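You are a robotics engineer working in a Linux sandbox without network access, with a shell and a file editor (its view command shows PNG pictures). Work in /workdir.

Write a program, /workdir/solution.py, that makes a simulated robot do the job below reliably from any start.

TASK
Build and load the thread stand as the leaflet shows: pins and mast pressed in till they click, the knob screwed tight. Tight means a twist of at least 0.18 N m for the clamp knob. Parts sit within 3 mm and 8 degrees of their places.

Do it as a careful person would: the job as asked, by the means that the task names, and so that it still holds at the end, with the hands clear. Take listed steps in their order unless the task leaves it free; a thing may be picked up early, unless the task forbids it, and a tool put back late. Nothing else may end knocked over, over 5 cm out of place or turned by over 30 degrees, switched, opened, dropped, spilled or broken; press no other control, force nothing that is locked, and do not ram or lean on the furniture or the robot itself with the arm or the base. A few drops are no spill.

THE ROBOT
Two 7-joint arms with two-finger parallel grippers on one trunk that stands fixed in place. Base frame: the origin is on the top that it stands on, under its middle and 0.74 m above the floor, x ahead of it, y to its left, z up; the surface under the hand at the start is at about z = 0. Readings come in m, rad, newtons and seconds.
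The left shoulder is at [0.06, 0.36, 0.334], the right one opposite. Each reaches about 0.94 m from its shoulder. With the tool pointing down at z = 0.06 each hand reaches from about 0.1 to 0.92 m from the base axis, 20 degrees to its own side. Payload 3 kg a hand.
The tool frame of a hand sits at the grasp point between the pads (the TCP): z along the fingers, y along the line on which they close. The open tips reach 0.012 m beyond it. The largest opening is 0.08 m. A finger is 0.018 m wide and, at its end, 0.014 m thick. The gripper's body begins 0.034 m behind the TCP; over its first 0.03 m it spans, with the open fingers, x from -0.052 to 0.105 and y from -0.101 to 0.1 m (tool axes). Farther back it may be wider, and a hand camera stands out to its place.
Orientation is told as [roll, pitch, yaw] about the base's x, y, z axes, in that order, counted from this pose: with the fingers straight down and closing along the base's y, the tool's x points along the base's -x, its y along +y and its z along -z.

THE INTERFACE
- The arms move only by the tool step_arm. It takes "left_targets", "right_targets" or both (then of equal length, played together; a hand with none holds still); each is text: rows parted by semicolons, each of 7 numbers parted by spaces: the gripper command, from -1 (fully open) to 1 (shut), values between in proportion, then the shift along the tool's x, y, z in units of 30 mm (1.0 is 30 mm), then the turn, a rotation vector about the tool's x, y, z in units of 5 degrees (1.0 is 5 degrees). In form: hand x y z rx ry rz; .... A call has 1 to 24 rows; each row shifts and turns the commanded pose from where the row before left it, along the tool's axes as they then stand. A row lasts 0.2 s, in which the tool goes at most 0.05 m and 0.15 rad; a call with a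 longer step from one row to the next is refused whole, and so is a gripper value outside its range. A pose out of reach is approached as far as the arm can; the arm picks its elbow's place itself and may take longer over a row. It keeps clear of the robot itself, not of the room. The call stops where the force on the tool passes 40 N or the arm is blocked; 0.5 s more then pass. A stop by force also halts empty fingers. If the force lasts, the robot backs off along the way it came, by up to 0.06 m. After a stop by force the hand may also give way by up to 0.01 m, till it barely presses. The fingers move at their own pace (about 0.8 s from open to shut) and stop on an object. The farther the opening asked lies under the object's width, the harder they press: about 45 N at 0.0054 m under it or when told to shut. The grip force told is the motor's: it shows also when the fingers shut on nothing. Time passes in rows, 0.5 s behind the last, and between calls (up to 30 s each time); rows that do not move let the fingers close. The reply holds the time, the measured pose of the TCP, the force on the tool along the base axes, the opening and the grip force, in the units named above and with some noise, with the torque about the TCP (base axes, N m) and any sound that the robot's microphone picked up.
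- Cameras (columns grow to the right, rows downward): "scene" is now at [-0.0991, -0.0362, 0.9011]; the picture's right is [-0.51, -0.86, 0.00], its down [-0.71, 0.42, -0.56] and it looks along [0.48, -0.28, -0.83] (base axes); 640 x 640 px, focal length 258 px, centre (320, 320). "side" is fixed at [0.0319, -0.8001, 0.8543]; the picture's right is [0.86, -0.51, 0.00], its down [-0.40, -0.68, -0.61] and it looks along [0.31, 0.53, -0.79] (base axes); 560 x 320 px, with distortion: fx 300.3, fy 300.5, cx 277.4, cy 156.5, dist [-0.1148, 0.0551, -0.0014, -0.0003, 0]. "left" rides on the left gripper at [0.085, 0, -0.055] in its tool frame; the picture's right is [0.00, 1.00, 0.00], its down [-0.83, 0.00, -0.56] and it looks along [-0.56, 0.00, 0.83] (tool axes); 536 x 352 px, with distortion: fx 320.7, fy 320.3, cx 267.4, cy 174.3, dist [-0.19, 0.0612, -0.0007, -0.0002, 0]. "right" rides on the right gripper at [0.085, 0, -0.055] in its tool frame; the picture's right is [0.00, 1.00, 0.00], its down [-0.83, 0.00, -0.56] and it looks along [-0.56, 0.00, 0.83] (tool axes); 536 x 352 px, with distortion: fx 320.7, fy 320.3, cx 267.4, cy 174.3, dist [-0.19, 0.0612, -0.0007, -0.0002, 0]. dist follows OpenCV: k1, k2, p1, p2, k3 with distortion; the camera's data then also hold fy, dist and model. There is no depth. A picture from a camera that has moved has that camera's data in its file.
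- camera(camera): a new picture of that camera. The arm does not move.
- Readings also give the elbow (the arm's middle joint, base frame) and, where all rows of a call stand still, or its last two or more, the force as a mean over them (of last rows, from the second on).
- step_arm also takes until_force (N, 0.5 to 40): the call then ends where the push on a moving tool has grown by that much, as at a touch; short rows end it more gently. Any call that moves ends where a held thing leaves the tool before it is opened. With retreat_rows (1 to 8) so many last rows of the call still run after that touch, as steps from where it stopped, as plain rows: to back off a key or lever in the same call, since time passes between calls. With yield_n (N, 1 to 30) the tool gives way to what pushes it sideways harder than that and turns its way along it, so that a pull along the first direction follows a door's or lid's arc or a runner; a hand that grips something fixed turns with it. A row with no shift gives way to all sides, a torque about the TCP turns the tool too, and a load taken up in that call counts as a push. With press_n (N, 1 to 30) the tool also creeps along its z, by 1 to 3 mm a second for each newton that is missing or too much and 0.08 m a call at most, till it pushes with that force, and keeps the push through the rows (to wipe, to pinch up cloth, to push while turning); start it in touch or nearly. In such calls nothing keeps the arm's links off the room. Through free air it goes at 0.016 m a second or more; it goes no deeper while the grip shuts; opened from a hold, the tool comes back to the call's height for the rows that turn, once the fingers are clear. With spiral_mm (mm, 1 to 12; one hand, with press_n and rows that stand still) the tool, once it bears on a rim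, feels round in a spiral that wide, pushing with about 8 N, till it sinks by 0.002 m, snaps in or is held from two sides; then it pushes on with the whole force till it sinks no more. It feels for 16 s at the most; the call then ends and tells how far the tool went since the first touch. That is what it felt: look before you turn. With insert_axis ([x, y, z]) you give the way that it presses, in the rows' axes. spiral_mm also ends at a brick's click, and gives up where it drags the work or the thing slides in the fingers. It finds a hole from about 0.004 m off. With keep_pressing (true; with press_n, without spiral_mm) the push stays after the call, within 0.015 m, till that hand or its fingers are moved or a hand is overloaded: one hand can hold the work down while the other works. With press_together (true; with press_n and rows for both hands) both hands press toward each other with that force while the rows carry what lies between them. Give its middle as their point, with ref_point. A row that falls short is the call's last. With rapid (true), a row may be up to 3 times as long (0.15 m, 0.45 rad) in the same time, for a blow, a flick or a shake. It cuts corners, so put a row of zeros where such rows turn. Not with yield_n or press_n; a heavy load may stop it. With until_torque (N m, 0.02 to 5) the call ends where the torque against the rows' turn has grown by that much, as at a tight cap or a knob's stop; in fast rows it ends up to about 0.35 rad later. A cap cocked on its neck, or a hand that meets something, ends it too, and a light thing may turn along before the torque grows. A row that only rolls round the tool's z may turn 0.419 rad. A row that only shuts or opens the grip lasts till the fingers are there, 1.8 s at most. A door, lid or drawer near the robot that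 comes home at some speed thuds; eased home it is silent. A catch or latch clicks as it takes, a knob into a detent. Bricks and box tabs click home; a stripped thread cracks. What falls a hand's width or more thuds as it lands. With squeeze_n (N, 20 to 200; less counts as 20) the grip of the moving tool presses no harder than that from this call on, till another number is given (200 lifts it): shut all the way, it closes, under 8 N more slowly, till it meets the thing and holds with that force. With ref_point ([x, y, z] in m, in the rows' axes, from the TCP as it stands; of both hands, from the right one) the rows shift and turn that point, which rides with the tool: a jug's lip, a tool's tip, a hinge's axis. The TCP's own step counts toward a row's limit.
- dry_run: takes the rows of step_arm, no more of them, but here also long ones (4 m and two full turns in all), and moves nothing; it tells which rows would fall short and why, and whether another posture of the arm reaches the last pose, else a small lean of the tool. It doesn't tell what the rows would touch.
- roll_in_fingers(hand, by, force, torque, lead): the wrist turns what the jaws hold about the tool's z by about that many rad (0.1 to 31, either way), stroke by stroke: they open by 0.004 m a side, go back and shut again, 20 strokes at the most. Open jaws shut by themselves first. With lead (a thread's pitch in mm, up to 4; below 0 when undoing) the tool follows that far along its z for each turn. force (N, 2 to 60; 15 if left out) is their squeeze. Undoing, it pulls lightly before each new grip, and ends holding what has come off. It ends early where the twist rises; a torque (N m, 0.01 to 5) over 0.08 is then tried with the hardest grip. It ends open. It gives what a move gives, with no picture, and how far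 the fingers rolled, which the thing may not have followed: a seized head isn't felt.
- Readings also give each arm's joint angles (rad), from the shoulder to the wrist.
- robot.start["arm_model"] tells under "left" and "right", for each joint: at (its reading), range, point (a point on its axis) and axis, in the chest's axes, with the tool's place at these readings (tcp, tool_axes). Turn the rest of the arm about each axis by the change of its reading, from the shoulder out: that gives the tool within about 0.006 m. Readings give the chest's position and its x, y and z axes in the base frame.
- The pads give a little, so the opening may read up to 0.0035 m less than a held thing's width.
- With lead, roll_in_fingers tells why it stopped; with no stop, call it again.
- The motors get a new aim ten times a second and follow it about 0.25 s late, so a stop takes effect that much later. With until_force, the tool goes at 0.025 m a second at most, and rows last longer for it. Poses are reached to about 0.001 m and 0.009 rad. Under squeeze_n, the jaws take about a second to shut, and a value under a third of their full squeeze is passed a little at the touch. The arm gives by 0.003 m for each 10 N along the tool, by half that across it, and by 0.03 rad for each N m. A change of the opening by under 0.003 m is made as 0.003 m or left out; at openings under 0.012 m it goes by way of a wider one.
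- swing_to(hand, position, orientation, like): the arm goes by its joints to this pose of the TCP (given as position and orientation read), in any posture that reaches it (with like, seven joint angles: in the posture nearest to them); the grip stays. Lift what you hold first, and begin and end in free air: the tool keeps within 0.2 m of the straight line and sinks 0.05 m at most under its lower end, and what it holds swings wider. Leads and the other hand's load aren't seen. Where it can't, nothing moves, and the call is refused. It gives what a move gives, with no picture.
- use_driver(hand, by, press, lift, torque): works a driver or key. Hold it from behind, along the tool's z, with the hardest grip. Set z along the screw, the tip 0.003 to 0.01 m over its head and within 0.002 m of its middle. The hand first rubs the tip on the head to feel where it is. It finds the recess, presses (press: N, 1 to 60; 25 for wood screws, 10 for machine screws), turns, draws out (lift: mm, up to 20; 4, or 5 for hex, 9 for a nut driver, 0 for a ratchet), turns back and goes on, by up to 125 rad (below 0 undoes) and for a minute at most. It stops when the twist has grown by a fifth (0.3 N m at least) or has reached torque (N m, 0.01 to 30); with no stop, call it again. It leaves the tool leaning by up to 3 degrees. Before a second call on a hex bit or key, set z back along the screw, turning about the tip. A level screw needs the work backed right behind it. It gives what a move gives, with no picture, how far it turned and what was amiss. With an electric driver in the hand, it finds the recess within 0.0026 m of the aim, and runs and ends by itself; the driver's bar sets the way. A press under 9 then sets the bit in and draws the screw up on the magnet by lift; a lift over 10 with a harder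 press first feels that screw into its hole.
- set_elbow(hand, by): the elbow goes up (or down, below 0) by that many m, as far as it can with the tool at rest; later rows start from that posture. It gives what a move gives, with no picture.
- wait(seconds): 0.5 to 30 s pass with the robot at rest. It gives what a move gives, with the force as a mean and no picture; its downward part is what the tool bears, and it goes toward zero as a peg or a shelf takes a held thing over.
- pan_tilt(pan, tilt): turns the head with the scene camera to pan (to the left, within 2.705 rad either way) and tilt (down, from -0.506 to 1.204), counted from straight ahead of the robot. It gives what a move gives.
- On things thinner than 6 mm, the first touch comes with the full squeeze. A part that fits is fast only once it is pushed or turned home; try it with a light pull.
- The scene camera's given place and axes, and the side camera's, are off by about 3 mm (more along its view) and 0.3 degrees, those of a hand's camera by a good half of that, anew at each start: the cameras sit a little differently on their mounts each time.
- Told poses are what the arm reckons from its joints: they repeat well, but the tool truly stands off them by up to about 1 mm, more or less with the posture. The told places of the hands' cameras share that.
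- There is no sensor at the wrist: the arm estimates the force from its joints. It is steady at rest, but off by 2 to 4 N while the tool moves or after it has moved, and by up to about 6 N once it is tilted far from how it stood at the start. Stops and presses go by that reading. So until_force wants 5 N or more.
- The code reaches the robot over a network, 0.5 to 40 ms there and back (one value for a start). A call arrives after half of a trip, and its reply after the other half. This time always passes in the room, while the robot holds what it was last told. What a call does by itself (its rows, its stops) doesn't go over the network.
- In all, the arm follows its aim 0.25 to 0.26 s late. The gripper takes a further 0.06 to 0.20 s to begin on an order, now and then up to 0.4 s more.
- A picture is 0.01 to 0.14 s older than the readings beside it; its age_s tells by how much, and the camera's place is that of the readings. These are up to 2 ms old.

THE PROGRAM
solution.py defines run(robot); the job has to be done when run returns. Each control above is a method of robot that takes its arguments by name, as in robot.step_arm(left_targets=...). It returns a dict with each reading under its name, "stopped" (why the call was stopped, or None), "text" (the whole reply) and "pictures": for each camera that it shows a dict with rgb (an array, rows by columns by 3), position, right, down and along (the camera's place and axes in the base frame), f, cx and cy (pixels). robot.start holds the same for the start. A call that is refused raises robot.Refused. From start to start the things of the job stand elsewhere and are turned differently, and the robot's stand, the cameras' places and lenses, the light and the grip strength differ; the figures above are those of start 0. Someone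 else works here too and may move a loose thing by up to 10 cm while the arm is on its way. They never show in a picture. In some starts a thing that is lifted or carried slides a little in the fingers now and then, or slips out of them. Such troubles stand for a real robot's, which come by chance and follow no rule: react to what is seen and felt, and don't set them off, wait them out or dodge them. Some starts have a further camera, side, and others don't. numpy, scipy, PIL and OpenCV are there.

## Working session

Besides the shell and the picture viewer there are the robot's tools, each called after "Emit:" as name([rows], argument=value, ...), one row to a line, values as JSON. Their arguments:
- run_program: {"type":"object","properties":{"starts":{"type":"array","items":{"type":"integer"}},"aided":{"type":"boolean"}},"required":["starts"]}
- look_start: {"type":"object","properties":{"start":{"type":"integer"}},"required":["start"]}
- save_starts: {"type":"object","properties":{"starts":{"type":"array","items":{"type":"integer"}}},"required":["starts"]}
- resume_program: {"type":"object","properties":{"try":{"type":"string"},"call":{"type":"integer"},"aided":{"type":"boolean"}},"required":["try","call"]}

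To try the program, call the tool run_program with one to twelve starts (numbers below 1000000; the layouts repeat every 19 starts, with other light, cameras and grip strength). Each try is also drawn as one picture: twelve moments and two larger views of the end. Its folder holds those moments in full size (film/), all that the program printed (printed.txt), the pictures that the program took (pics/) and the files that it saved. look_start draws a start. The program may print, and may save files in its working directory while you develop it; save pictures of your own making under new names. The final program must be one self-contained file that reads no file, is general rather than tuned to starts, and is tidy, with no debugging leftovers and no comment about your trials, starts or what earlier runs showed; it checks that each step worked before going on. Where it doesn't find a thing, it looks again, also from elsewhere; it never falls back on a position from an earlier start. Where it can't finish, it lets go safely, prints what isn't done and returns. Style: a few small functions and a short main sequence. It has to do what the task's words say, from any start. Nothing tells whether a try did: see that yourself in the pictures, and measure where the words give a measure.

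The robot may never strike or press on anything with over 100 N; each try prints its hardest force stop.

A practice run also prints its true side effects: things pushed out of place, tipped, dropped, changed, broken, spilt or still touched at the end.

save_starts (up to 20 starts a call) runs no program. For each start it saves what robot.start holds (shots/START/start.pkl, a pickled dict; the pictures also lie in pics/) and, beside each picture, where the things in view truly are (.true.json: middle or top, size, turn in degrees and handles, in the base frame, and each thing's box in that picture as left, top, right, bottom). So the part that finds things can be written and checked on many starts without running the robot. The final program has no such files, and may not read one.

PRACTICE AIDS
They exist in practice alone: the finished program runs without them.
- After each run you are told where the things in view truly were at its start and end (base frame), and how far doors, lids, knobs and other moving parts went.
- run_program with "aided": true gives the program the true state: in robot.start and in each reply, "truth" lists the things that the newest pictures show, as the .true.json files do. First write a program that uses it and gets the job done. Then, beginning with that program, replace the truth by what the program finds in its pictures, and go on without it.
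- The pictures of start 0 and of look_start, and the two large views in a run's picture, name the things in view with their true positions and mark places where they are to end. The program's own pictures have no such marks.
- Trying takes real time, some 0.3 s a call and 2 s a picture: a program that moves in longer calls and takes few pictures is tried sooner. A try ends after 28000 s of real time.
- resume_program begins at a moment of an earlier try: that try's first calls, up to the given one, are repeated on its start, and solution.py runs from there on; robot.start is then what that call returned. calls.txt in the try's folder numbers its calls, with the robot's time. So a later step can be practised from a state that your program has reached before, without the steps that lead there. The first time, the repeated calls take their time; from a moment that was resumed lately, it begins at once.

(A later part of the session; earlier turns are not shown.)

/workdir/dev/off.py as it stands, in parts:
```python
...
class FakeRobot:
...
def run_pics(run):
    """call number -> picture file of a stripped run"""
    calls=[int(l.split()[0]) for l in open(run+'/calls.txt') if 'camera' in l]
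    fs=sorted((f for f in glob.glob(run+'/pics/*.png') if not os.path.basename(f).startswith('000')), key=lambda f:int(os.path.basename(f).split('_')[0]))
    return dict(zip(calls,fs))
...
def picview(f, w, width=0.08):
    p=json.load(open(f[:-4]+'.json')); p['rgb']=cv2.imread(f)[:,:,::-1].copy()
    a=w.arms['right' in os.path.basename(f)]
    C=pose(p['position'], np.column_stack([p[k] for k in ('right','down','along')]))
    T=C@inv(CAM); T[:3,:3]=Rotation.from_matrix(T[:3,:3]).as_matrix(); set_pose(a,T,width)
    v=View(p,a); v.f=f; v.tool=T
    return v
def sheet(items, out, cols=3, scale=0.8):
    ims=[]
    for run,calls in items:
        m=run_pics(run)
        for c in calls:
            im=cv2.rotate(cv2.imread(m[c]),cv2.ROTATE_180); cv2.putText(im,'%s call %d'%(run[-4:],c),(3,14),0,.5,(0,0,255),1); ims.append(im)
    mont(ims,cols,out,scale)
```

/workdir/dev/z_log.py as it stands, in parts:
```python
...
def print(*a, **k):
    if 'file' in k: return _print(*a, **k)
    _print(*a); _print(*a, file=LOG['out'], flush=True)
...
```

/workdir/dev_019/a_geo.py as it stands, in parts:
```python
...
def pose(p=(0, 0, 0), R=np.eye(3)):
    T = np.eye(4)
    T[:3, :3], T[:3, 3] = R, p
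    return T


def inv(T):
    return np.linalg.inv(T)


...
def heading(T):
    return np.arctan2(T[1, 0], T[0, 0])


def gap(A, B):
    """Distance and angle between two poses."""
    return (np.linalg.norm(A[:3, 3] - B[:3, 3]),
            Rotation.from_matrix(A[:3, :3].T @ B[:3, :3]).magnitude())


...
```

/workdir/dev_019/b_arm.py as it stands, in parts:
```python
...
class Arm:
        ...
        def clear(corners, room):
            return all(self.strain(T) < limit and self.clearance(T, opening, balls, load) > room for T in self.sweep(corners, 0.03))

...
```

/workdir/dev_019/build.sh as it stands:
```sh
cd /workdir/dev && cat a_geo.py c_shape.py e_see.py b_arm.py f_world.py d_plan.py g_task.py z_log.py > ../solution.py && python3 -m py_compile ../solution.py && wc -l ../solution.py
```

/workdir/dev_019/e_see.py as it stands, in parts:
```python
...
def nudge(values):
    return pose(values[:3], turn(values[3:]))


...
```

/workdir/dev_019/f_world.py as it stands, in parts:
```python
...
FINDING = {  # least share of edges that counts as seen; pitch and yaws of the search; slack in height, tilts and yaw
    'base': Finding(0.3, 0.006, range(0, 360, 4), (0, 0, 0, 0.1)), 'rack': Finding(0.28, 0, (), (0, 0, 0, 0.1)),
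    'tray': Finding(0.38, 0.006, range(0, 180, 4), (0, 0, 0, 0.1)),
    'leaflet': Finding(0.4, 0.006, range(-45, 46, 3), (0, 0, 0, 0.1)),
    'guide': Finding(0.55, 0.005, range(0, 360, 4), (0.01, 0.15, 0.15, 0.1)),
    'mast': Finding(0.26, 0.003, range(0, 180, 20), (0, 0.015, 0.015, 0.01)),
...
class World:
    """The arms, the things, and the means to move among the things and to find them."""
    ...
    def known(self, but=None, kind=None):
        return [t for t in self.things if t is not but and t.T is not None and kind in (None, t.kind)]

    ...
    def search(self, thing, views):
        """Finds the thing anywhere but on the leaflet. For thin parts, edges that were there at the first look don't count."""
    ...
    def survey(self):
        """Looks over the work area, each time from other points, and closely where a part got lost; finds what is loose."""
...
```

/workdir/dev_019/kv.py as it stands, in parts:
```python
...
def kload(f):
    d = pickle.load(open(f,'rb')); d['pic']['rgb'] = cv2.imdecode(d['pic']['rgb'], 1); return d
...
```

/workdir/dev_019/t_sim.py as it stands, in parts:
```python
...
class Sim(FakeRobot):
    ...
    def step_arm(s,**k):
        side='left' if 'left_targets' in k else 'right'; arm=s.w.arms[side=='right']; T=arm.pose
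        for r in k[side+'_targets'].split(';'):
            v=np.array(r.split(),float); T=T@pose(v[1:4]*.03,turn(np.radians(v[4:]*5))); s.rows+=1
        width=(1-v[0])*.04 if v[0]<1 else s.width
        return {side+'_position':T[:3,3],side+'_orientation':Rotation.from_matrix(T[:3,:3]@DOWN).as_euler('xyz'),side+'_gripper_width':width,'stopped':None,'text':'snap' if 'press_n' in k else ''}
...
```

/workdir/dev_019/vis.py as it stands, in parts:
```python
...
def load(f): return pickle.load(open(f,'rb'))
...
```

View /workdir/v/a.png

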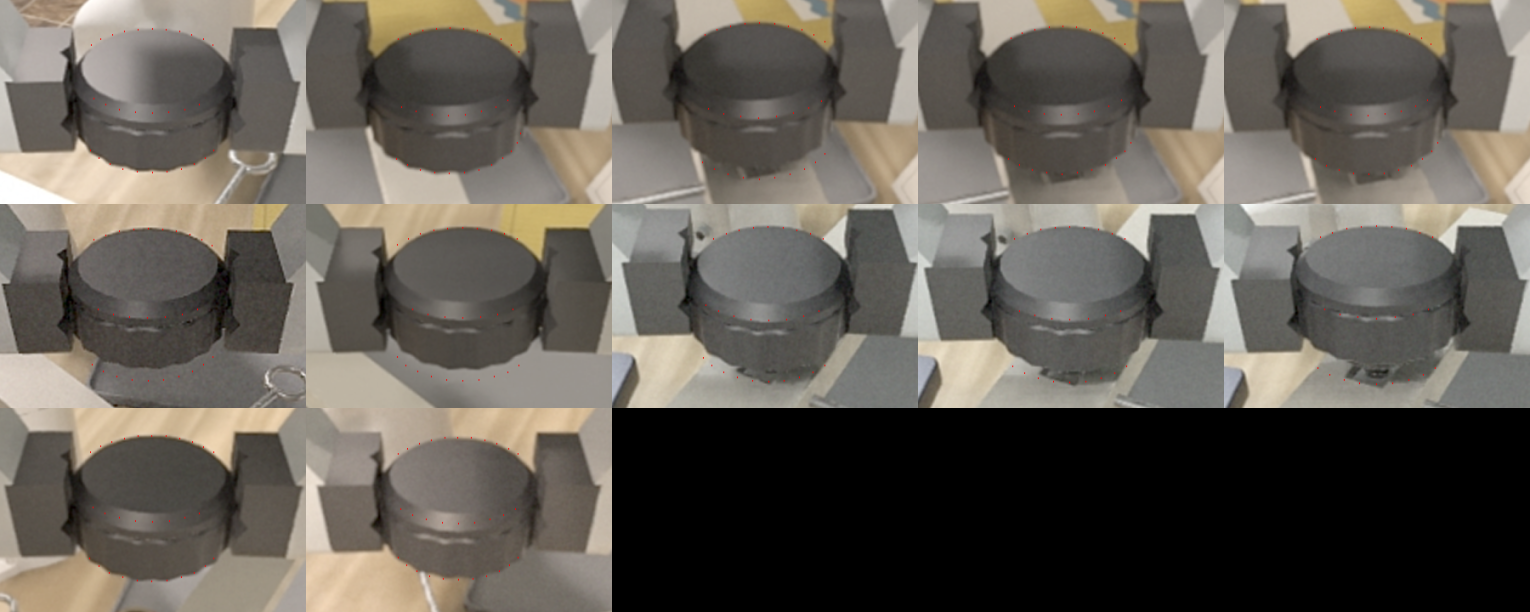

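```bash
cd /workdir && for s in 1010 1007; do awk -v s=$s '(s==1010&&$1>=340&&$1<=369)||(s==1007&&$1>=362&&$1<=393){printf "%s %s %s | ",$1,$2,substr($4,1,4)}' runs/019_start$s/calls.txt; echo; done; cat > dev/t17.py <<'E'
exec(open('/workdir/dev/off.py').read())
sheet([('runs/019_start1010',[341,350,362]),('runs/019_start1007',[361,371,383] if 361 in run_pics('runs/019_start1007') else [c for c in run_pics('runs/019_start1007') if c<384][-3:])],'v/a.png',3,0.9)
E
python3 dev/t17.py; cat > solution.py <<'E'
def run(robot):
    print(robot.start['text'])
E
```

```text
340 496.0 step | 341 496.0 came | 342 497.8 step | 343 498.9 step | 344 500.1 step | 345 501.0 step | 346 502.1 step | 347 503.6 step | 348 503.7 dry_ | 349 508.8 step | 350 508.8 came | 351 510.1 step | 352 511.0 step | 353 511.9 step | 354 512.9 step | 355 514.0 step | 356 515.6 step | 357 519.2 step | 358 520.1 step | 359 525.0 step | 360 526.0 step | 361 527.6 step | 362 527.6 came | 363 528.9 step | 364 529.9 step | 365 531.4 step | 366 548.1 step | 367 549.1 step | 368 549.1 came | 369 550.5 step | 
362 507.2 came | 363 509.0 step | 364 510.1 step | 365 511.2 step | 366 512.3 step | 367 513.9 step | 368 515.5 step | 369 515.5 dry_ | 370 520.6 step | 371 520.6 came | 372 521.8 step | 373 522.7 step | 374 523.7 step | 375 524.6 step | 376 525.5 step | 377 527.0 step | 378 530.4 step | 379 531.4 step | 380 535.5 step | 381 536.4 step | 382 537.8 step | 383 537.8 came | 384 539.1 step | 385 540.0 step | 386 540.9 step | 387 541.9 step | 388 542.8 step | 389 544.3 step | 390 561.0 step | 391 562.4 step | 392 562.4 came | 393 563.7 step | 
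```

View /workdir/v/a.png

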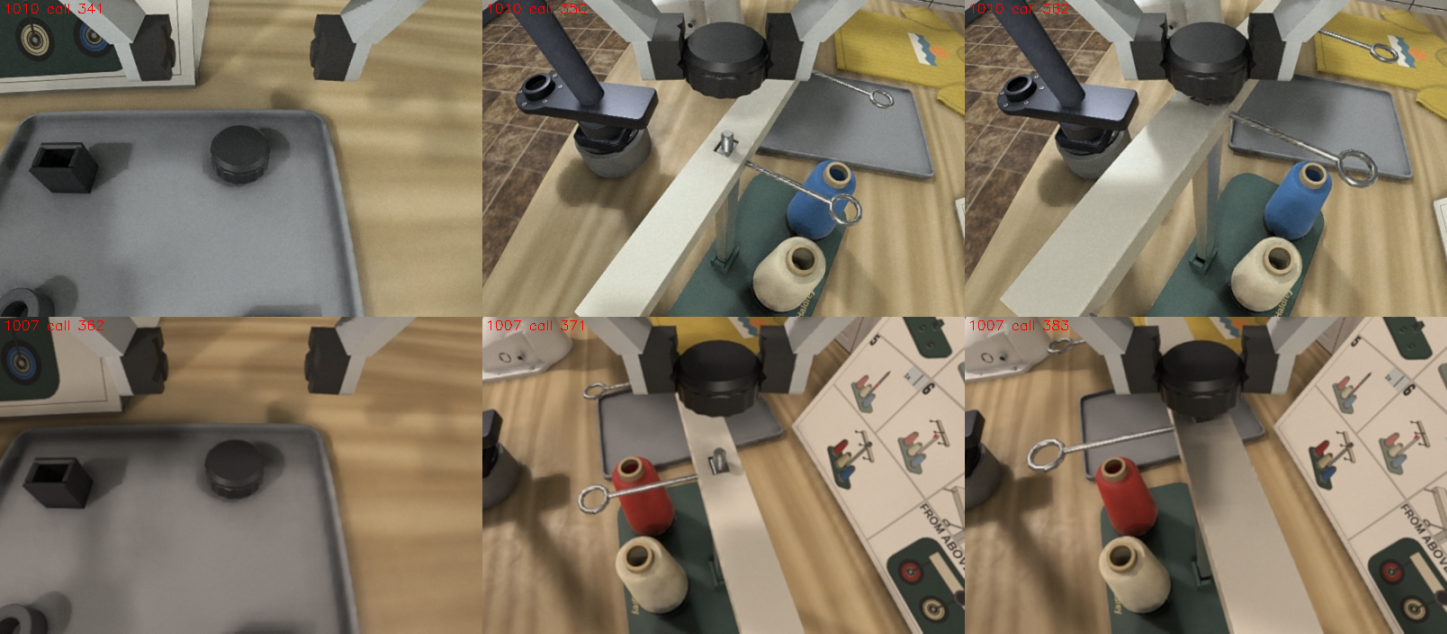

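```bash
cd /workdir && cat > solution.py <<'E'
import numpy as np
def show(tag, r):
    print(tag, r.get('right_position'), r.get('right_orientation'), r.get('right_force'), r.get('right_gripper_width'), [l for l in r['text'].split('\n') if not l.startswith(('left','right','chest','head','time','taken'))])
def truth(robot):
    r=robot.camera(camera='right')
    print('   ', [(t['name'],np.round(t['centre'],4).tolist(),t['yaw']) for t in r['truth'] if any(k in t['name'] for k in ('knob','guide','base'))])
def run(robot):
    show('start', robot.start); truth(robot)
    show('press', robot.step_arm(right_targets=';'.join(['1 0 0 0 0 0 0']*5), press_n=8)); truth(robot)
    show('turn+', robot.step_arm(right_targets=';'.join(['1 0 0 0 0 0 1.5']*5), press_n=8)); truth(robot)
    show('turn-', robot.step_arm(right_targets=';'.join(['1 0 0 0 0 0 -1.5']*12), press_n=3)); truth(robot)
    for i in range(4):
        show('lift', robot.step_arm(right_targets=';'.join(['1 0 0 -0.033 0 0 0']*3+['1 0 0 0 0 0 0']*3))); truth(robot)
E
```

```text
(no output)
```

Emit:
resume_program(try="019_start1010", call=360, aided=true)

```text
start 1010: the program ran to its end; ended at 539 s after 15 calls; force stops 0; side effects: ts knob is still touched; picture: runs/021_start1010/film.png
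truly, at the start (base frame, m): thread stand base middle [0.228, -0.143, 0.019], turned 71.0 degrees; cone holder middle [0.235, 0.086, 0.019], turned -90.0 degrees; red thread cone middle [0.325, 0.174, 0.052], turned -90.0 degrees; cone holder middle [0.403, 0.088, 0.019], turned 15.0 degrees; cream thread cone middle [0.415, 0.174, 0.052], turned -90.0 degrees; cone holder middle [0.41, -0.044, 0.015], turned 20.0 degrees; blue thread cone middle [0.235, 0.174, 0.052], turned -90.0 degrees; thread guide middle [0.266, -0.476, 0.017], turned -29.0 degrees; spool pin middle [0.23, -0.355, 0.05], turned -90.0 degrees; spool pin middle [0.29, -0.355, 0.05], turned -90.0 degrees; spool pin middle [0.35, -0.355, 0.05], turned -90.0 degrees; guide mast middle [0.42, -0.355, 0.115], turned -90.0 degrees; clamp knob middle [0.43, -0.445, 0.013], turned -90.0 degrees; thread stand leaflet middle [0.588, -0.205, 0.133], turned -90.0 degrees; pin tray middle [0.325, -0.4, 0.013], turned -90.0 degrees; teal towel middle [0.293, -0.663, 0.02], its own corners [[0.214, -0.68, 0.003], [0.318, -0.587, 0.004], [0.429, -0.687, 0.003], [0.23, -0.762, 0.005]], 31% lying open
truly, at the end (base frame, m): thread stand base middle [0.227, -0.142, 0.019], turned 71.0 degrees; cone holder middle [0.273, -0.069, 0.039], turned -94.0 degrees; red thread cone middle [0.219, -0.229, 0.077], turned -168.0 degrees; cone holder middle [0.246, -0.149, 0.039], turned 46.0 degrees; cream thread cone middle [0.246, -0.148, 0.077], turned -123.0 degrees; cone holder middle [0.218, -0.229, 0.039], turned 17.0 degrees; blue thread cone middle [0.273, -0.069, 0.077], turned -109.0 degrees; thread guide middle [0.214, -0.138, 0.218], turned 71.0 degrees; spool pin middle [0.246, -0.149, 0.058], turned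 -50.0 degrees; spool pin middle [0.274, -0.068, 0.058], turned -122.0 degrees; spool pin middle [0.219, -0.229, 0.058], turned 117.0 degrees; guide mast middle [0.186, -0.129, 0.123], turned -109.0 degrees; clamp knob middle [0.186, -0.129, 0.25], turned 46.0 degrees; cone tray middle [0.325, 0.13, 0.006], turned -90.0 degrees; pin tray middle [0.325, -0.4, 0.013], turned -90.0 degrees; thread stand leaflet middle [0.588, -0.205, 0.133], turned -90.0 degrees
start [0.1859, -0.1283, 0.2486] [-0.007, 0.0, 1.77] [0.1, -1.0, -0.5] 0.028 ["stopped in row 2 (right hand): the force on the tool changed by as much as was asked; the commanded pose now lies on the row's line, as far along as the tool got"]
    [('thread stand base', [0.227, -0.142, 0.019], 71.0), ('thread guide', [0.214, -0.138, 0.218], 71.0), ('guide mast', [0.186, -0.129, 0.123], -109.0), ('clamp knob', [0.186, -0.128, 0.239], -7.0)]
press [0.186, -0.1282, 0.2486] [-0.007, 0.0, 1.77] [-1.1, -3.6, 7.3] 0.028 []
    [('thread stand base', [0.227, -0.142, 0.019], 71.0), ('thread guide', [0.214, -0.138, 0.218], 71.0), ('guide mast', [0.186, -0.128, 0.123], -109.0), ('clamp knob', [0.186, -0.128, 0.239], -7.0)]
turn+ [0.186, -0.1281, 0.2484] [-0.007, -0.005, 1.121] [-2.0, -4.8, 10.3] 0.028 []
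    [('thread stand base', [0.227, -0.142, 0.019], 71.0), ('thread guide', [0.214, -0.138, 0.218], 71.0), ('guide mast', [0.186, -0.128, 0.123], -109.0), ('clamp knob', [0.186, -0.128, 0.239], -44.0)]
turn- [0.1861, -0.1282, 0.2487] [-0.005, 0.004, 2.686] [-0.2, -1.0, 2.2] 0.028 []
    [('thread stand base', [0.227, -0.142, 0.019], 71.0), ('thread guide', [0.214, -0.138, 0.218], 71.0), ('guide mast', [0.186, -0.129, 0.123], -109.0), ('clamp knob', [0.186, -0.128, 0.239], 46.0)]
lift [0.1858, -0.1284, 0.2499] [-0.009, 0.003, 2.686] [0.2, -0.2, -1.9] 0.028 []
    [('thread stand base', [0.227, -0.142, 0.019], 71.0), ('thread guide', [0.214, -0.138, 0.218], 71.0), ('guide mast', [0.186, -0.129, 0.123], -109.0), ('clamp knob', [0.186, -0.129, 0.24], 46.0)]
lift [0.186, -0.1285, 0.2527] [-0.009, 0.003, 2.686] [-0.2, -0.9, -1.5] 0.028 []
    [('thread stand base', [0.227, -0.142, 0.019], 71.0), ('thread guide', [0.214, -0.138, 0.218], 71.0), ('guide mast', [0.186, -0.129, 0.123], -109.0), ('clamp knob', [0.186, -0.128, 0.243], 46.0)]
lift [0.1859, -0.1284, 0.2563] [-0.009, 0.003, 2.686] [0.2, -0.1, -1.0] 0.028 []
    [('thread stand base', [0.227, -0.142, 0.019], 71.0), ('thread guide', [0.214, -0.138, 0.218], 71.0), ('guide mast', [0.186, -0.129, 0.123], -109.0), ('clamp knob', [0.186, -0.129, 0.247], 46.0)]
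lift [0.1857, -0.1286, 0.2593] [-0.007, 0.003, 2.686] [0.3, -0.8, -1.2] 0.028 []
    [('thread stand base', [0.227, -0.142, 0.019], 71.0), ('thread guide', [0.214, -0.138, 0.218], 71.0), ('guide mast', [0.186, -0.129, 0.123], -109.0), ('clamp knob', [0.186, -0.129, 0.25], 46.0)]
```

```bash
cd /workdir
for d in runs/01[67]_* runs/020_*; do python3 - $d <<'E'
import sys,re,pickle,glob
d=sys.argv[1]; seq=[]
for f in sorted(glob.glob(d+'/k*.pkl')):
    k=pickle.load(open(f,'rb')); t={x['name']:x for x in k['truth'] or []}
    if 'thread stand base' in t: b=t['thread stand base']['yaw']
    g=t.get('thread guide')
    if g and .21<g['centre'][2]<.225:
        kn=t.get('clamp knob'); seq.append('%+d(%s)'%((g['yaw']-b+180)%360-180, '%.3f'%kn['centre'][2] if kn else '-'))
print(d[5:],' '.join(seq))
E
done; cat dev/t_sur.py; cat > dev/t19.py <<'E'
exec(open('/workdir/dev/off.py').read())
run='runs/019_start1011'; m=run_pics(run)
sheet([(run,[7,10,13,20,23,26,119,122,125,134,137,140])],'v/a.png',4,0.72)
E
python3 dev/t19.py
```

```text
016_start133 +0(0.013) +0(0.013) +0(0.279) +0(0.233)
016_start136 -1(0.013) -1(0.013) -1(0.280) +0(0.233)
016_start137 
016_start138 +0(0.013) +0(0.013) +0(0.278) -1(0.233)
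016_start140 +0(0.013) +0(0.013) +0(0.278) +0(0.233)
016_start141 -1(0.013) -1(0.013) -1(0.013) -1(0.013) -1(0.013) -1(0.013) -1(0.013) -1(0.013) -1(0.013) -1(0.013) -1(0.013) -1(0.013) -1(0.277) -1(0.233)
016_start142 +1(0.013) +1(0.013) +1(0.013) +1(0.013) +1(0.277) -1(0.233)
016_start146 +0(0.013) +0(0.013) +0(0.278) +1(0.233)
016_start147 +1(0.013) +1(0.013) +1(0.277) +1(0.233)
016_start150 -1(0.013) -1(0.013) -1(0.277) -1(0.233)
017_start153 +0(0.013) +0(0.013) +0(0.013) +0(0.013) +0(0.013) +0(0.013) +0(0.013) +0(0.013) +0(0.013) +0(0.013) +0(0.013) +0(0.013) +0(0.278) +0(0.233)
017_start154 +0(0.013) +0(0.013) +0(0.275) +0(0.233)
017_start156 +2(0.013) +2(0.013) +2(0.278) +0(0.233)
017_start158 +0(0.013) +0(0.013) +0(0.278) +1(0.233)
017_start162 +0(0.013) +0(0.013) +0(0.278) +6(0.233)
017_start163 +1(0.013) +1(0.013) +1(0.277) +1(0.233)
017_start164 +0(0.013) +0(0.013) +0(0.277) +0(0.233)
017_start167 +0(0.013) +0(0.013) +0(0.013) +0(0.013) +0(0.013) +0(0.013) +0(0.013) +0(0.013) +0(0.013) +0(0.013) +0(0.013) +0(0.278) -2(0.233)
017_start168 -1(0.013) -1(0.013) -1(0.277) +5(0.233)
017_start170 
020_start1007 +0(0.013) +0(0.013) +0(0.277) +0(0.009) +0(0.009) +0(0.009) +0(0.009) +0(0.009) +0(0.009) +0(0.009) +0(0.009) +0(0.009) +0(0.009) +0(0.009) +0(0.013) +0(0.013) +0(0.276) -1(0.233)
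020_start1010 +0(0.013) +0(0.013) +0(0.276) -4(0.233)
020_start1011 
020_start1012 +0(0.013) +0(0.013) +0(0.276) +1(0.233)
020_start1013 +1(0.013) +1(0.013) +1(0.278) -1(0.233)
020_start1014 +0(0.013) +0(0.013) +0(0.278) +0(0.233)
exec(open('/workdir/dev/off.py').read())
_MID = {'base': (0, 0, .019), 'tray': (0, 0, .006), 'rack': (0, 0, .013), 'leaflet': (.0965, 0, .133), 'holder': (0, 0, .015), 'guide': (0, -.03, .006), 'mast': (0, 0, .111), 'knob': (0, 0, .009), 'pin': (0, 0, .046), 'cone': (0, 0, .048)}
def err(thing, T, truth):
    c = apply(T, _MID[thing.kind]); tr=[np.array(t['centre']) for k,_,t in truth if k==thing.name or k=='rack' and thing.name=='tray']
    return (1e3*(c-min(tr,key=lambda p:np.linalg.norm(p-c)))).round(1).tolist() if tr else None
def survey(run, show=True):
    global report
    w = World(FakeRobot()); fs = sorted(glob.glob(run+'/k*.pkl'))[:14]
    vs = [getview(f,w) for f in fs]; truth=[t for v in vs for t in v.truth]; it=iter(vs); out=[]
    w.look=lambda arm: next(it); w.go=lambda *a: None
    def report(world, thing, T, sure, matches):
        if T is None: return
        rest = sorted((m[1] for m in matches if gap(m[0], T)[0] > 0.01 or gap(m[0], T)[1] > 0.5), reverse=True)[:1]
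        e=err(thing,T,truth)
        out.append('%s %.2f%s%s %s'%(thing.name[:6],sure,'' if sure>=FINDING[thing.kind].least else ' NO','/%.2f'%rest[0] if rest else '', e and ','.join('%g'%x for x in e[:2 if thing.kind!='guide' else 3])))
    t=time.time(); w.survey()
    if show: print(run[-8:], '%.0fs'%(time.time()-t), ' | '.join(out), [(a.mount[:3,3]*1e3).round(1).tolist() for a in w.arms])
    return w
if __name__=='__main__':
    for run in sys.argv[1:]: survey(run)
```

View /workdir/v/a.png

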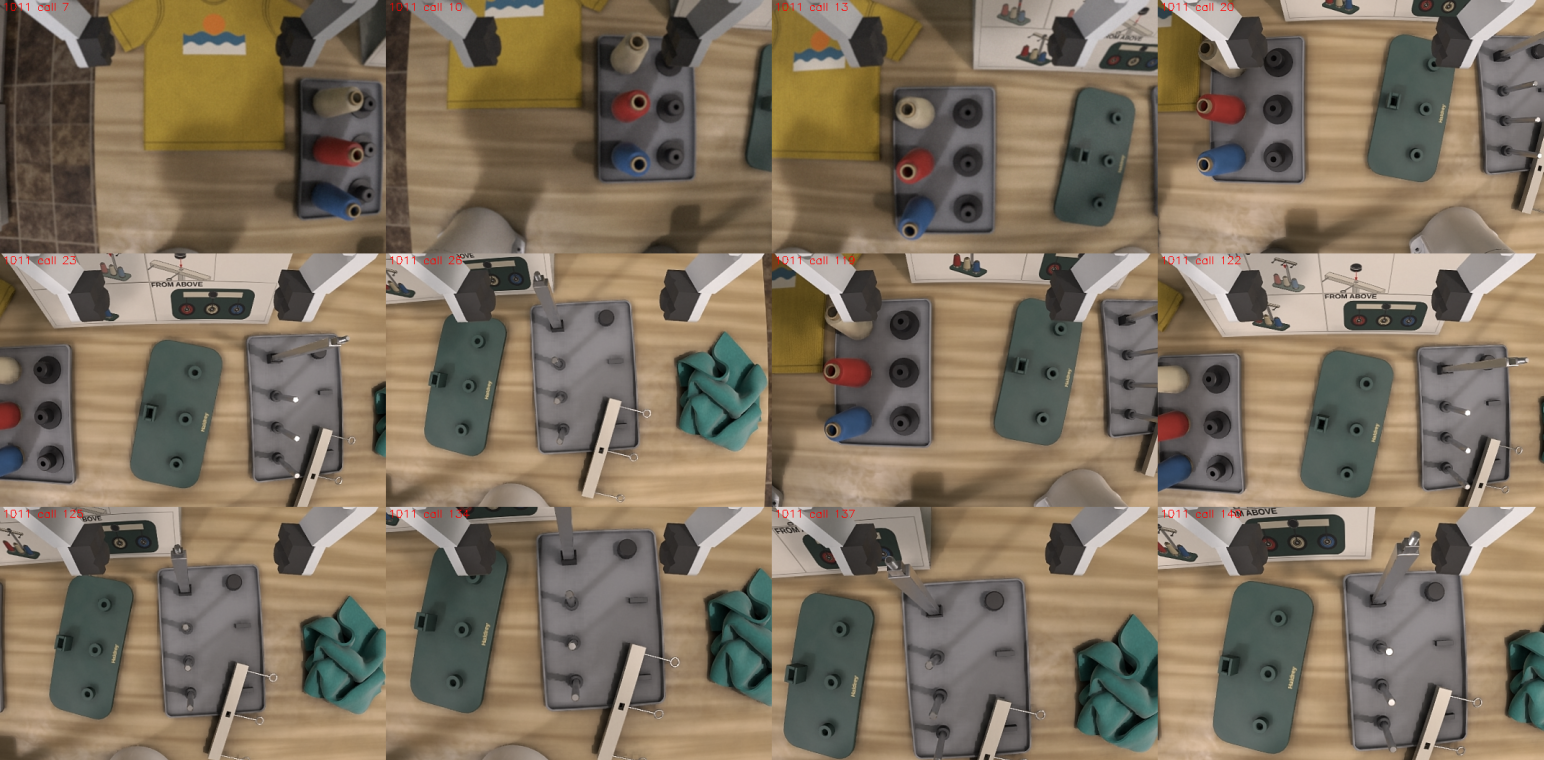

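```bash
cd /workdir && cat > dev/t_sur2.py <<'E'
exec(open('/workdir/dev/off.py').read())
def survey2(run, n=1):
    global report
    w = World(FakeRobot()); m=run_pics(run); it=iter([m[c] for c in sorted(m)]); out=[]
    w.look=lambda arm: picview(next(it),w); w.go=lambda *a: None
    def report(world, thing, T, sure, matches):
        if T is None: return
        rest = sorted((m[1] for m in matches if gap(m[0], T)[0] > 0.01 or gap(m[0], T)[1] > 0.5), reverse=True)[:1]
        out.append('%s %.2f%s%s (%.3f,%.3f%s)'%(thing.name[:6],sure,'' if sure>=FINDING[thing.kind].least else ' NO','/%.2f'%rest[0] if rest else '', *T[:2,3], ' %.0f'%np.degrees(heading(T)) if thing.kind in('tray','rack','guide','base') else ''))
    for i in range(n):
        for tray in w.known(kind='tray'): tray.T=None
        t=time.time(); w.survey(); print(run[-8:], '%.0fs'%(time.time()-t), ' | '.join(out)); out.clear()
    return w
if __name__=='__main__': survey2(sys.argv[1], int(sys.argv[2]))
E
python3 dev/t_sur2.py runs/019_start1011 4
```

```text
tart1011 90s base 0.60/0.43 (0.325,-0.268 -12) | base 0.71 (0.327,-0.269 -12) | leafle 0.52/0.21 (0.504,-0.234) | tray 0.53/0.51 (0.326,0.030 180) | tray 0.43/0.43 (0.337,-0.501 180) | rack 0.51/0.14 (0.338,-0.503 3) | mast 0.48 (0.431,-0.454) | pin 0.47/0.46 (0.301,-0.460) | pin 0.46/0.43 (0.361,-0.457) | pin 0.43 (0.241,-0.463) | red co 0.57/0.12 (0.325,0.074) | blue c 0.53/0.13 (0.235,0.074) | cream  0.51/0.18 (0.415,0.074) | holder 0.59/0.59 (0.325,-0.015) | holder 0.59/0.59 (0.415,-0.015) | holder 0.59/0.18 (0.235,-0.015) | guide 0.73/0.53 (0.206,-0.531 -15) | knob 0.56/0.26 (0.445,-0.543)
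tart1011 31s base 0.72 (0.327,-0.269 -12) | leafle 0.75 (0.501,-0.236) | tray 0.56/0.55 (0.326,0.030 0) | tray 0.52/0.49 (0.340,-0.502 4) | rack 0.57/0.15 (0.338,-0.503 3) | red co 0.56 (0.325,0.074) | blue c 0.53 (0.235,0.073) | cream  0.52 (0.416,0.074) | holder 0.60 (0.325,-0.015) | holder 0.59 (0.415,-0.015) | holder 0.60 (0.235,-0.015) | guide 0.72 (0.205,-0.532 -15) | mast 0.47 (0.431,-0.454) | knob 0.54 (0.445,-0.543) | pin 0.48 (0.301,-0.460) | pin 0.48 (0.361,-0.457) | pin 0.41 (0.241,-0.463)
tart1011 36s base 0.71 (0.327,-0.269 -12) | leafle 0.63 (0.501,-0.235) | tray 0.53/0.53 (0.326,0.029 0) | tray 0.49/0.46 (0.340,-0.501 4) | rack 0.54/0.16 (0.338,-0.503 3) | red co 0.57 (0.325,0.074) | blue c 0.51 (0.235,0.073) | cream  0.55 (0.416,0.074) | holder 0.60 (0.325,-0.015) | holder 0.59 (0.415,-0.014) | holder 0.59 (0.236,-0.015) | guide 0.75 (0.205,-0.531 -15) | mast 0.47 (0.430,-0.453) | knob 0.56 (0.445,-0.543) | pin 0.44 (0.301,-0.460) | pin 0.42 (0.361,-0.457) | pin 0.43 (0.241,-0.463)
tart1011 34s base 0.72 (0.327,-0.269 -12) | leafle 0.72 (0.500,-0.236) | tray 0.58/0.56 (0.326,0.031 0) | tray 0.53/0.49 (0.340,-0.502 4) | rack 0.56/0.16 (0.339,-0.503 3) | red co 0.57 (0.325,0.074) | blue c 0.53 (0.235,0.073) | cream  0.53 (0.415,0.074) | holder 0.63 (0.325,-0.015) | holder 0.63 (0.415,-0.015) | holder 0.60 (0.236,-0.015) | guide 0.69 (0.205,-0.532 -15) | mast 0.53 (0.431,-0.454) | knob 0.51 (0.445,-0.543) | pin 0.47 (0.301,-0.460) | pin 0.51 (0.361,-0.457) | pin 0.44 (0.241,-0.464)
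```

```bash
cd /workdir && cat > dev/t20.py <<'E'
exec(open('/workdir/dev/off.py').read())
run='runs/020_start1011'; m=run_pics(run); fs=[m[c] for c in sorted(m)]; w=World(FakeRobot())
for i in (0,5,7):
    v=picview(fs[i],w); d=kload(run+'/k%03d.pkl'%(i+1))
    print(np.abs(v.picture['rgb'].astype(int)-d['pic']['rgb']).max(), {k:(v.picture.get(k),x) for k,x in d['pic'].items() if k!='rgb' and not np.array_equal(v.picture.get(k),x)}, gap(v.tool,d['tool']), d['width'])
E
python3 dev/t20.py; diff runs/019_start1011/solution.py dev_019/final_019.py && echo same; head -40 runs/020_start1011/log.txt | cut -c1-170; head -30 runs/016_start137/log.txt | cut -c1-170
```

```text
0 {} (np.float64(0.0007386901814168266), 0.0021657137405793245) 0.0799
0 {} (np.float64(0.0009234983506359794), 0.0019515140585711537) 0.0799
0 {} (np.float64(0.0007342590082683732), 0.001317487227253622) 0.0799
same
[  34] views 6
[  34]   see k006 base 0.59 ['0.42'] [0.3252, -0.2681, 0.0] yaw -11.7 tilt 0.0 err [-1.8, -0.1, -0.0]
[  71] views 4
[  71] mount right [np.float64(0.74), np.float64(0.46)] [-0.0005, -0.0011, -0.0002]
[ 100] views 4
[ 100] mount left [np.float64(0.7), np.float64(0.47)] [0.0018, -0.0015, -0.0031]
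[ 100]   see k014 base 0.71  [0.3267, -0.2689, 0.0] yaw -11.9 tilt 0.0 err [-0.3, -0.9, -0.0]
[ 100]   see k014 leaflet 0.70 ['0.22'] [0.5007, -0.2343, 0.0] yaw -0.1 tilt 0.0 err [2.2, 0.6, 0.0]
[ 100]   see k014 tray 0.52 ['0.51'] [0.3254, 0.0295, 0.0] yaw 179.7 tilt 0.0 err [0.4, -0.5, 0.0]
[ 100]   see k014 tray 0.44 ['0.43'] [0.34, -0.5009, 0.0] yaw 3.8 tilt 0.0 err [1.0, 2.1, -7.0]
[ 100]   see k014 rack 0.51 ['0.15'] [0.3385, -0.5033, 0.0] yaw 3.1 tilt 0.0 err [-0.5, -0.3, 0.0]
[ 100]   see k014 mast 0.47  [0.4305, -0.4534, 0.004] yaw 93.3 tilt 0.2 err [-0.6, -0.1, -0.0]
[ 100]   see k014 pin 0.48 ['0.46'] [0.3011, -0.4603, 0.004] yaw 3.1 tilt 0.0 err [-0.9, -0.3, -0.0]
[ 100]   see k014 pin 0.46 ['0.41'] [0.3608, -0.457, 0.004] yaw 3.1 tilt 0.2 err [-1.1, -1.0, -0.0]
[ 100]   see k014 pin 0.41  [0.2413, -0.4637, 0.004] yaw 3.1 tilt 0.2 err [-0.8, -0.6, -0.0]
[ 100]   see k014 red cone 0.56 ['0.12'] [0.3251, 0.074, 0.004] yaw 0.0 tilt 0.0 err [0.1, -0.0, 0.0]
[ 100]   see k014 blue cone 0.51 ['0.12'] [0.2352, 0.0737, 0.004] yaw 0.0 tilt 0.0 err [0.2, -0.3, 0.0]
[ 100]   see k014 cream cone 0.50 ['0.19'] [0.4152, 0.0738, 0.004] yaw 0.0 tilt 0.0 err [0.2, -0.2, 0.0]
[ 100]   see k014 holder 0.57 ['0.57'] [0.325, -0.0148, 0.004] yaw 0.0 tilt 0.0 err [-0.0, -0.8, 0.0]
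[ 100]   see k014 holder 0.57 ['0.56'] [0.4147, -0.0148, 0.004] yaw 0.0 tilt 0.0 err [-0.3, -0.8, 0.0]
[ 100]   see k014 holder 0.56 ['0.16'] [0.2354, -0.0149, 0.004] yaw 0.0 tilt 0.0 err [0.4, -0.9, 0.0]
[ 100]   see k014 guide 0.70 ['0.52'] [0.2055, -0.5316, 0.0121] yaw -15.5 tilt 2.2 err [-0.6, -0.2, 1.0]
[ 100]   see k014 knob 0.54 ['0.26'] [0.4455, -0.5426, 0.004] yaw 0.0 tilt 0.0 err [-0.5, -0.6, 0.0]
[ 139] == pin right cost 1.2223 fails 0 direct [-0.72, 0.33, 0.08, -1.58, -0.0, 0.6] [0.5, 0.32, 0.09, -0.71, -0.0, 0.6]
[ 145]   see k015 pin 0.43  [0.3017, -0.4578, 0.004] yaw 3.1 tilt 0.1 err [-0.2, 2.2, -0.0]
[ 157]   see k016 base 0.78  [0.3265, -0.2693, 0.0] yaw -11.8 tilt 0.0 err [-0.5, -1.3, -0.0]
[ 162] down [0.1695, 0.1936, 10.0] steps [[-0.2,-0.2,0.0],[-0.9,-0.1,-0.4],[-0.0,-0.0,-0.0],[0.5,0.1,0.5]]
[ 164] down [0.1185, 0.0271, 4.2001]
[ 164] down [0.1185, 0.0271, 4.2001]
[ 165] step_arm ['heard: snap']
[ 169]   see k017 pin 0.38  [0.2404, -0.2712, 0.012] yaw 123.2 tilt 0.0 err [-0.6, -1.2, -0.0]
[ 169] == pin right cost 0.6303 fails 0 direct [-0.5, 0.33, 0.08, -0.75, 0.0, 0.6] [0.58, 0.34, 0.09, 0.0, 0.0, 0.6]
[ 173]   see k018 pin 0.48  [0.2411, -0.4625, 0.004] yaw 3.1 tilt 0.2 err [-1.0, 0.6, -0.0]
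[ 184]   see k019 base 0.71  [0.327, -0.2698, 0.0] yaw -11.8 tilt 0.0 err [0.0, -1.8, -0.0]
[ 189] down [-0.4933, 0.4885, 3.0993] steps [[-0.1,0.3,-0.2],[-0.3,0.2,-0.0],[0.7,-0.3,0.3],[-0.6,-0.2,-0.1]]
[ 189] down [-0.4933, 0.4885, 3.0993]
[ 191] step_arm ['heard: snap']
[ 195]   see k020 pin 0.43  [0.3235, -0.2896, 0.012] yaw 108.2 tilt 0.0 err [0.5, -1.6, -0.0]
[ 195] == pin right cost 0.6414 fails 0 direct [-0.57, 0.31, 0.08, -2.25, -0.0, 0.4] [0.32, 0.4, 0.09, -0.0, 0.0, 0.4]
[ 204]   see k021 pin 0.49  [0.3622, -0.4548, 0.004] yaw 3.1 tilt 0.2 err [0.3, 1.3, -0.0]
[  34] views 6
[  34]   see k006 base 0.53 ['0.40'] [0.3282, -0.2677, 0.0] yaw -12.2 tilt 0.0 err [1.2, 0.3, 0.0]
[  73] views 4
[  73] mount right [np.float64(0.7), np.float64(0.43)] [-0.0008, -0.0003, -0.0057]
[ 104] views 4
[ 104] mount left [np.float64(0.69), np.float64(0.46)] [0.0024, -0.001, -0.0017]
[ 104]   see k014 base 0.70  [0.3271, -0.2674, 0.0] yaw -12.0 tilt 0.0 err [0.1, 0.6, 0.0]
[ 104]   see k014 tray 0.54 ['0.53'] [0.3261, 0.0327, 0.0] yaw 0.0 tilt 0.0 err [1.1, 2.7, -0.0]
[ 104]   see k014 tray 0.50 ['0.46'] [0.5933, -0.1648, 0.0] yaw 89.9 tilt 0.0 err [268.3, -194.8, 0.0]
[ 104]   see k014 leaflet 0.60 ['0.34'] [0.5013, -0.2331, 0.0] yaw -0.1 tilt 0.0 err [2.8, 1.8, 0.0]
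[ 104]   see k014 rack 0.13 NO ['0.10'] [0.3269, 0.0327, 0.0] yaw -179.2 tilt 0.0 err [-12.1, 535.7, -0.0]
[ 104]   see k014 red cone 0.61 ['0.12'] [0.3252, 0.0756, 0.004] yaw 0.0 tilt 0.0 err [0.2, 1.6, 0.0]
[ 104]   see k014 blue cone 0.56 ['0.10'] [0.2351, 0.0756, 0.004] yaw 0.0 tilt 0.0 err [0.1, 1.6, 0.0]
[ 104]   see k014 cream cone 0.53 ['0.18'] [0.4153, 0.0755, 0.004] yaw 0.0 tilt 0.0 err [0.3, 1.5, 0.0]
[ 104]   see k014 holder 0.65 ['0.64'] [0.3254, -0.0127, 0.004] yaw 0.0 tilt 0.0 err [0.4, 1.3, 0.0]
[ 104]   see k014 holder 0.64 ['0.63'] [0.2354, -0.0129, 0.004] yaw 0.0 tilt 0.0 err [0.4, 1.1, 0.0]
[ 104]   see k014 holder 0.63 ['0.14'] [0.4151, -0.0127, 0.004] yaw 0.0 tilt 0.0 err [0.1, 1.3, 0.0]
[ 104]   see k014 guide 0.72 ['0.50'] [0.2058, -0.5306, 0.0108] yaw -15.3 tilt 1.6 err [-0.3, 0.5, -1.3]
[ 104]   see k014 mast 0.18 NO ['0.15'] [0.4606, -0.3199, 0.0] yaw 80.0 tilt 0.4 err [28.9, 133.4, -4.0]
[ 104]   see k014 knob 0.41 ['0.30'] [0.447, -0.5425, 0.0] yaw 0.0 tilt 0.0 err [1.0, -0.5, -4.0]
[ 104]   see k014 pin 0.40 ['0.40'] [0.3018, -0.4598, 0.0] yaw 0.0 tilt 0.3 err [-0.2, -0.0, -4.0]
[ 104]   see k014 pin 0.40 ['0.35'] [0.3618, -0.4558, 0.0] yaw 0.0 tilt 0.0 err [-0.1, 0.2, -4.0]
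[ 104]   see k014 pin 0.35 ['0.22'] [0.242, -0.4624, 0.0] yaw -0.0 tilt 0.2 err [-0.1, 0.6, -4.0]
[ 163] views 6
[ 163]   see k020 base 0.72  [0.327, -0.2674, 0.0] yaw -12.0 tilt 0.0 err [-0.0, 0.6, 0.0]
[ 163]   see k020 tray 0.52  [0.3256, 0.0315, 0.0] yaw 0.1 tilt 0.0 err [0.6, 1.5, 0.0]
[ 163]   see k020 tray 0.64  [0.5927, -0.1623, 0.0] yaw 90.1 tilt 0.0 err [267.7, -192.3, 0.0]
[ 163]   see k020 leaflet 0.56  [0.5006, -0.2345, 0.0] yaw -0.0 tilt 0.0 err [2.1, 0.5, 0.0]
[ 163]   see k020 rack 0.15 NO ['0.14'] [0.3301, 0.0347, 0.0] yaw -177.3 tilt 0.0 err [-8.9, 537.7, 0.0]
[ 163]   see k020 red cone 0.60  [0.3249, 0.0756, 0.004] yaw 0.0 tilt 0.0 err [-0.1, 1.6, 0.0]
```

```bash
cd /workdir && cat > dev/t20.py <<'E'
exec(open('/workdir/dev/t_sur2.py').read().split("if __name__")[0])
for i in (0,1,5,7,12):
    d=kload('runs/020_start1011/k%03d.pkl'%(i+1)); p=d['pic']
    C=pose(p['position'], np.column_stack([p[k] for k in ('right','down','along')]))
    print(d['side'],(inv(d['tool'])@C)[:3].round(4).tolist())
print(CAM.round(4).tolist())
m=run_pics('runs/019_start1011'); fs=[m[c] for c in sorted(m)]
w=World(FakeRobot()); 
def report(world, thing, T, sure, matches):
    print('   ',thing.name, sorted([(round(s,2),T[:2,3].round(3).tolist(),round(np.degrees(heading(T)))) for T,s in matches],reverse=True)[:4])
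vs=[picview(f,w) for f in fs[:32]]
for k,(a,b) in enumerate(((0,6),(14,20),(20,26),(26,32))):
    print('survey',k); w.things[1].T=None; w.search(w.things[1],vs[a:b])
E
python3 dev/t20.py
```

```text
left [[0.0005, -0.8276, -0.5613, 0.0842], [1.0, 0.0011, -0.0006, 0.0], [0.0011, -0.5613, 0.8276, -0.055]]
left [[0.0007, -0.827, -0.5622, 0.0845], [1.0, 0.0011, -0.0004, -0.0001], [0.0009, -0.5622, 0.827, -0.0551]]
right [[-0.0003, -0.8274, -0.5617, 0.084], [1.0, -0.001, 0.0009, -0.0], [-0.0014, -0.5617, 0.8274, -0.055]]
right [[0.0012, -0.8268, -0.5627, 0.0852], [1.0, 0.0008, 0.0011, -0.0007], [-0.0004, -0.5626, 0.8268, -0.0546]]
left [[0.0002, -0.8273, -0.5618, 0.0848], [0.9999, 0.0007, -0.0008, 0.0007], [0.001, -0.5617, 0.8274, -0.0546]]
[[0.0, -0.8266, -0.5628, 0.085], [1.0, 0.0, 0.0, 0.0], [0.0, -0.5628, 0.8266, -0.055], [0.0, 0.0, 0.0, 1.0]]
survey 0
    leaflet [(np.float64(0.6), [0.499, -0.236], 0), (np.float64(0.2), [0.195, -0.525], 0), (np.float64(0.18), [0.177, -0.051], -1), (np.float64(0.17), [0.183, -0.027], -3)]
survey 1
    leaflet [(np.float64(0.45), [0.5, -0.302], 0), (np.float64(0.38), [0.502, -0.32], 1), (np.float64(0.22), [0.197, -0.522], 1), (np.float64(0.16), [0.19, -0.39], 5)]
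survey 2
    leaflet [(np.float64(0.55), [0.499, -0.236], 0), (np.float64(0.31), [0.496, -0.345], -3), (np.float64(0.19), [0.529, -0.253], 16), (np.float64(0.19), [0.197, -0.543], 2)]
survey 3
    leaflet [(np.float64(0.48), [0.502, -0.234], 2), (np.float64(0.33), [0.502, -0.234], -4), (np.float64(0.33), [0.495, -0.067], 3), (np.float64(0.32), [0.498, -0.11], 1)]
```

```bash
cd /workdir && cat > dev/t20.py <<'E'
exec(open('/workdir/dev/t_sur2.py').read().split("if __name__")[0])
a=run_pics('runs/019_start1011'); b=run_pics('runs/020_start1011')
for ca,cb in list(zip(sorted(a),sorted(b)))[:14]:
    x,y=cv2.imread(a[ca]).astype(int),cv2.imread(b[cb]).astype(int)
    print(ca,cb,np.abs(x-y).mean().round(2), json.load(open(a[ca][:-4]+'.json'))['position'], json.load(open(b[cb][:-4]+'.json'))['position'])
# sensitivity: the replay with the finger mask moved by a hair
rng=np.random.default_rng(1); CAM0=CAM.copy()
for k in range(4):
    CAM=CAM0@nudge(np.r_[rng.normal(0,.0005,3),rng.normal(0,.001,3)])
    survey2('runs/019_start1011',1)
E
python3 dev/t20.py | cut -c1-420
```

```text
7 7 1.72 [0.3709, 0.3302, 0.4298] [0.3705, 0.3304, 0.4299]
10 10 1.81 [0.2902, 0.1593, 0.4299] [0.2904, 0.1602, 0.4294]
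13 13 1.19 [0.3906, -0.0103, 0.4293] [0.3913, -0.0104, 0.4296]
20 20 1.61 [0.2903, -0.15, 0.4297] [0.2905, -0.1501, 0.4295]
23 23 1.22 [0.3908, -0.301, 0.4294] [0.3912, -0.3011, 0.4294]
26 26 0.81 [0.3307, -0.4906, 0.4294] [0.3315, -0.4907, 0.4297]
30 30 3.33 [0.4856, -0.2359, 0.3342] [0.4858, -0.2359, 0.3344]
33 33 2.85 [0.422, -0.3254, 0.3344] [0.4221, -0.3252, 0.3348]
36 36 3.08 [0.3233, -0.2776, 0.335] [0.3236, -0.2779, 0.335]
39 39 2.08 [0.3532, -0.1724, 0.3348] [0.3541, -0.172, 0.3341]
47 47 0.86 [0.3548, -0.2782, 0.3325] [0.3556, -0.278, 0.3324]
50 50 2.06 [0.3788, -0.1707, 0.3321] [0.3787, -0.1707, 0.3322]
53 53 3.88 [0.2768, -0.1301, 0.3323] [0.2767, -0.13, 0.3322]
56 56 3.56 [0.2197, -0.223, 0.3315] [0.2195, -0.2233, 0.3323]
tart1011 86s base 0.60/0.43 (0.325,-0.268 -12) | base 0.71 (0.327,-0.269 -12) | leafle 0.52/0.49 (0.501,-0.199) | tray 0.53/0.53 (0.326,0.030 180) | tray 0.44/0.43 (0.338,-0.503 179) | rack 0.51/0.14 (0.338,-0.503 3) | mast 0.49 (0.430,-0.454) | pin 0.47/0.46 (0.301,-0.460) | pin 0.46/0.43 (0.361,-0.457) | pin 0.43 (0.241,-0.463) | red co 0.57/0.12 (0.325,0.074) | blue c 0.53/0.13 (0.235,0.074) | cream  0.51/0.18 (0.
tart1011 87s base 0.59/0.43 (0.325,-0.268 -12) | base 0.71 (0.327,-0.269 -12) | leafle 0.49/0.21 (0.503,-0.235) | tray 0.53/0.51 (0.326,0.030 180) | tray 0.43/0.43 (0.337,-0.501 180) | rack 0.51/0.14 (0.338,-0.503 3) | mast 0.49 (0.430,-0.454) | pin 0.47/0.46 (0.301,-0.460) | pin 0.46/0.43 (0.361,-0.457) | pin 0.43 (0.241,-0.463) | red co 0.57/0.12 (0.325,0.074) | blue c 0.53/0.13 (0.235,0.074) | cream  0.51/0.18 (0.
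tart1011 88s base 0.59/0.43 (0.325,-0.268 -12) | base 0.71 (0.327,-0.269 -12) | leafle 0.52/0.20 (0.504,-0.234) | tray 0.53/0.51 (0.326,0.030 180) | tray 0.43/0.43 (0.337,-0.501 180) | rack 0.51/0.14 (0.338,-0.503 3) | mast 0.48 (0.430,-0.454) | pin 0.47/0.46 (0.301,-0.460) | pin 0.46/0.43 (0.361,-0.457) | pin 0.43 (0.241,-0.463) | red co 0.57/0.12 (0.325,0.074) | blue c 0.53/0.13 (0.235,0.074) | cream  0.51/0.18 (0.
tart1011 87s base 0.60/0.43 (0.325,-0.268 -12) | base 0.71 (0.327,-0.269 -12) | leafle 0.52/0.20 (0.504,-0.234) | tray 0.53/0.51 (0.326,0.030 180) | tray 0.43/0.43 (0.340,-0.501 4) | rack 0.51/0.16 (0.338,-0.503 3) | mast 0.49 (0.431,-0.453) | pin 0.48/0.46 (0.301,-0.460) | pin 0.46/0.43 (0.361,-0.457) | pin 0.43 (0.241,-0.463) | red co 0.57/0.12 (0.325,0.074) | blue c 0.53/0.13 (0.235,0.074) | cream  0.51/0.18 (0.41
```

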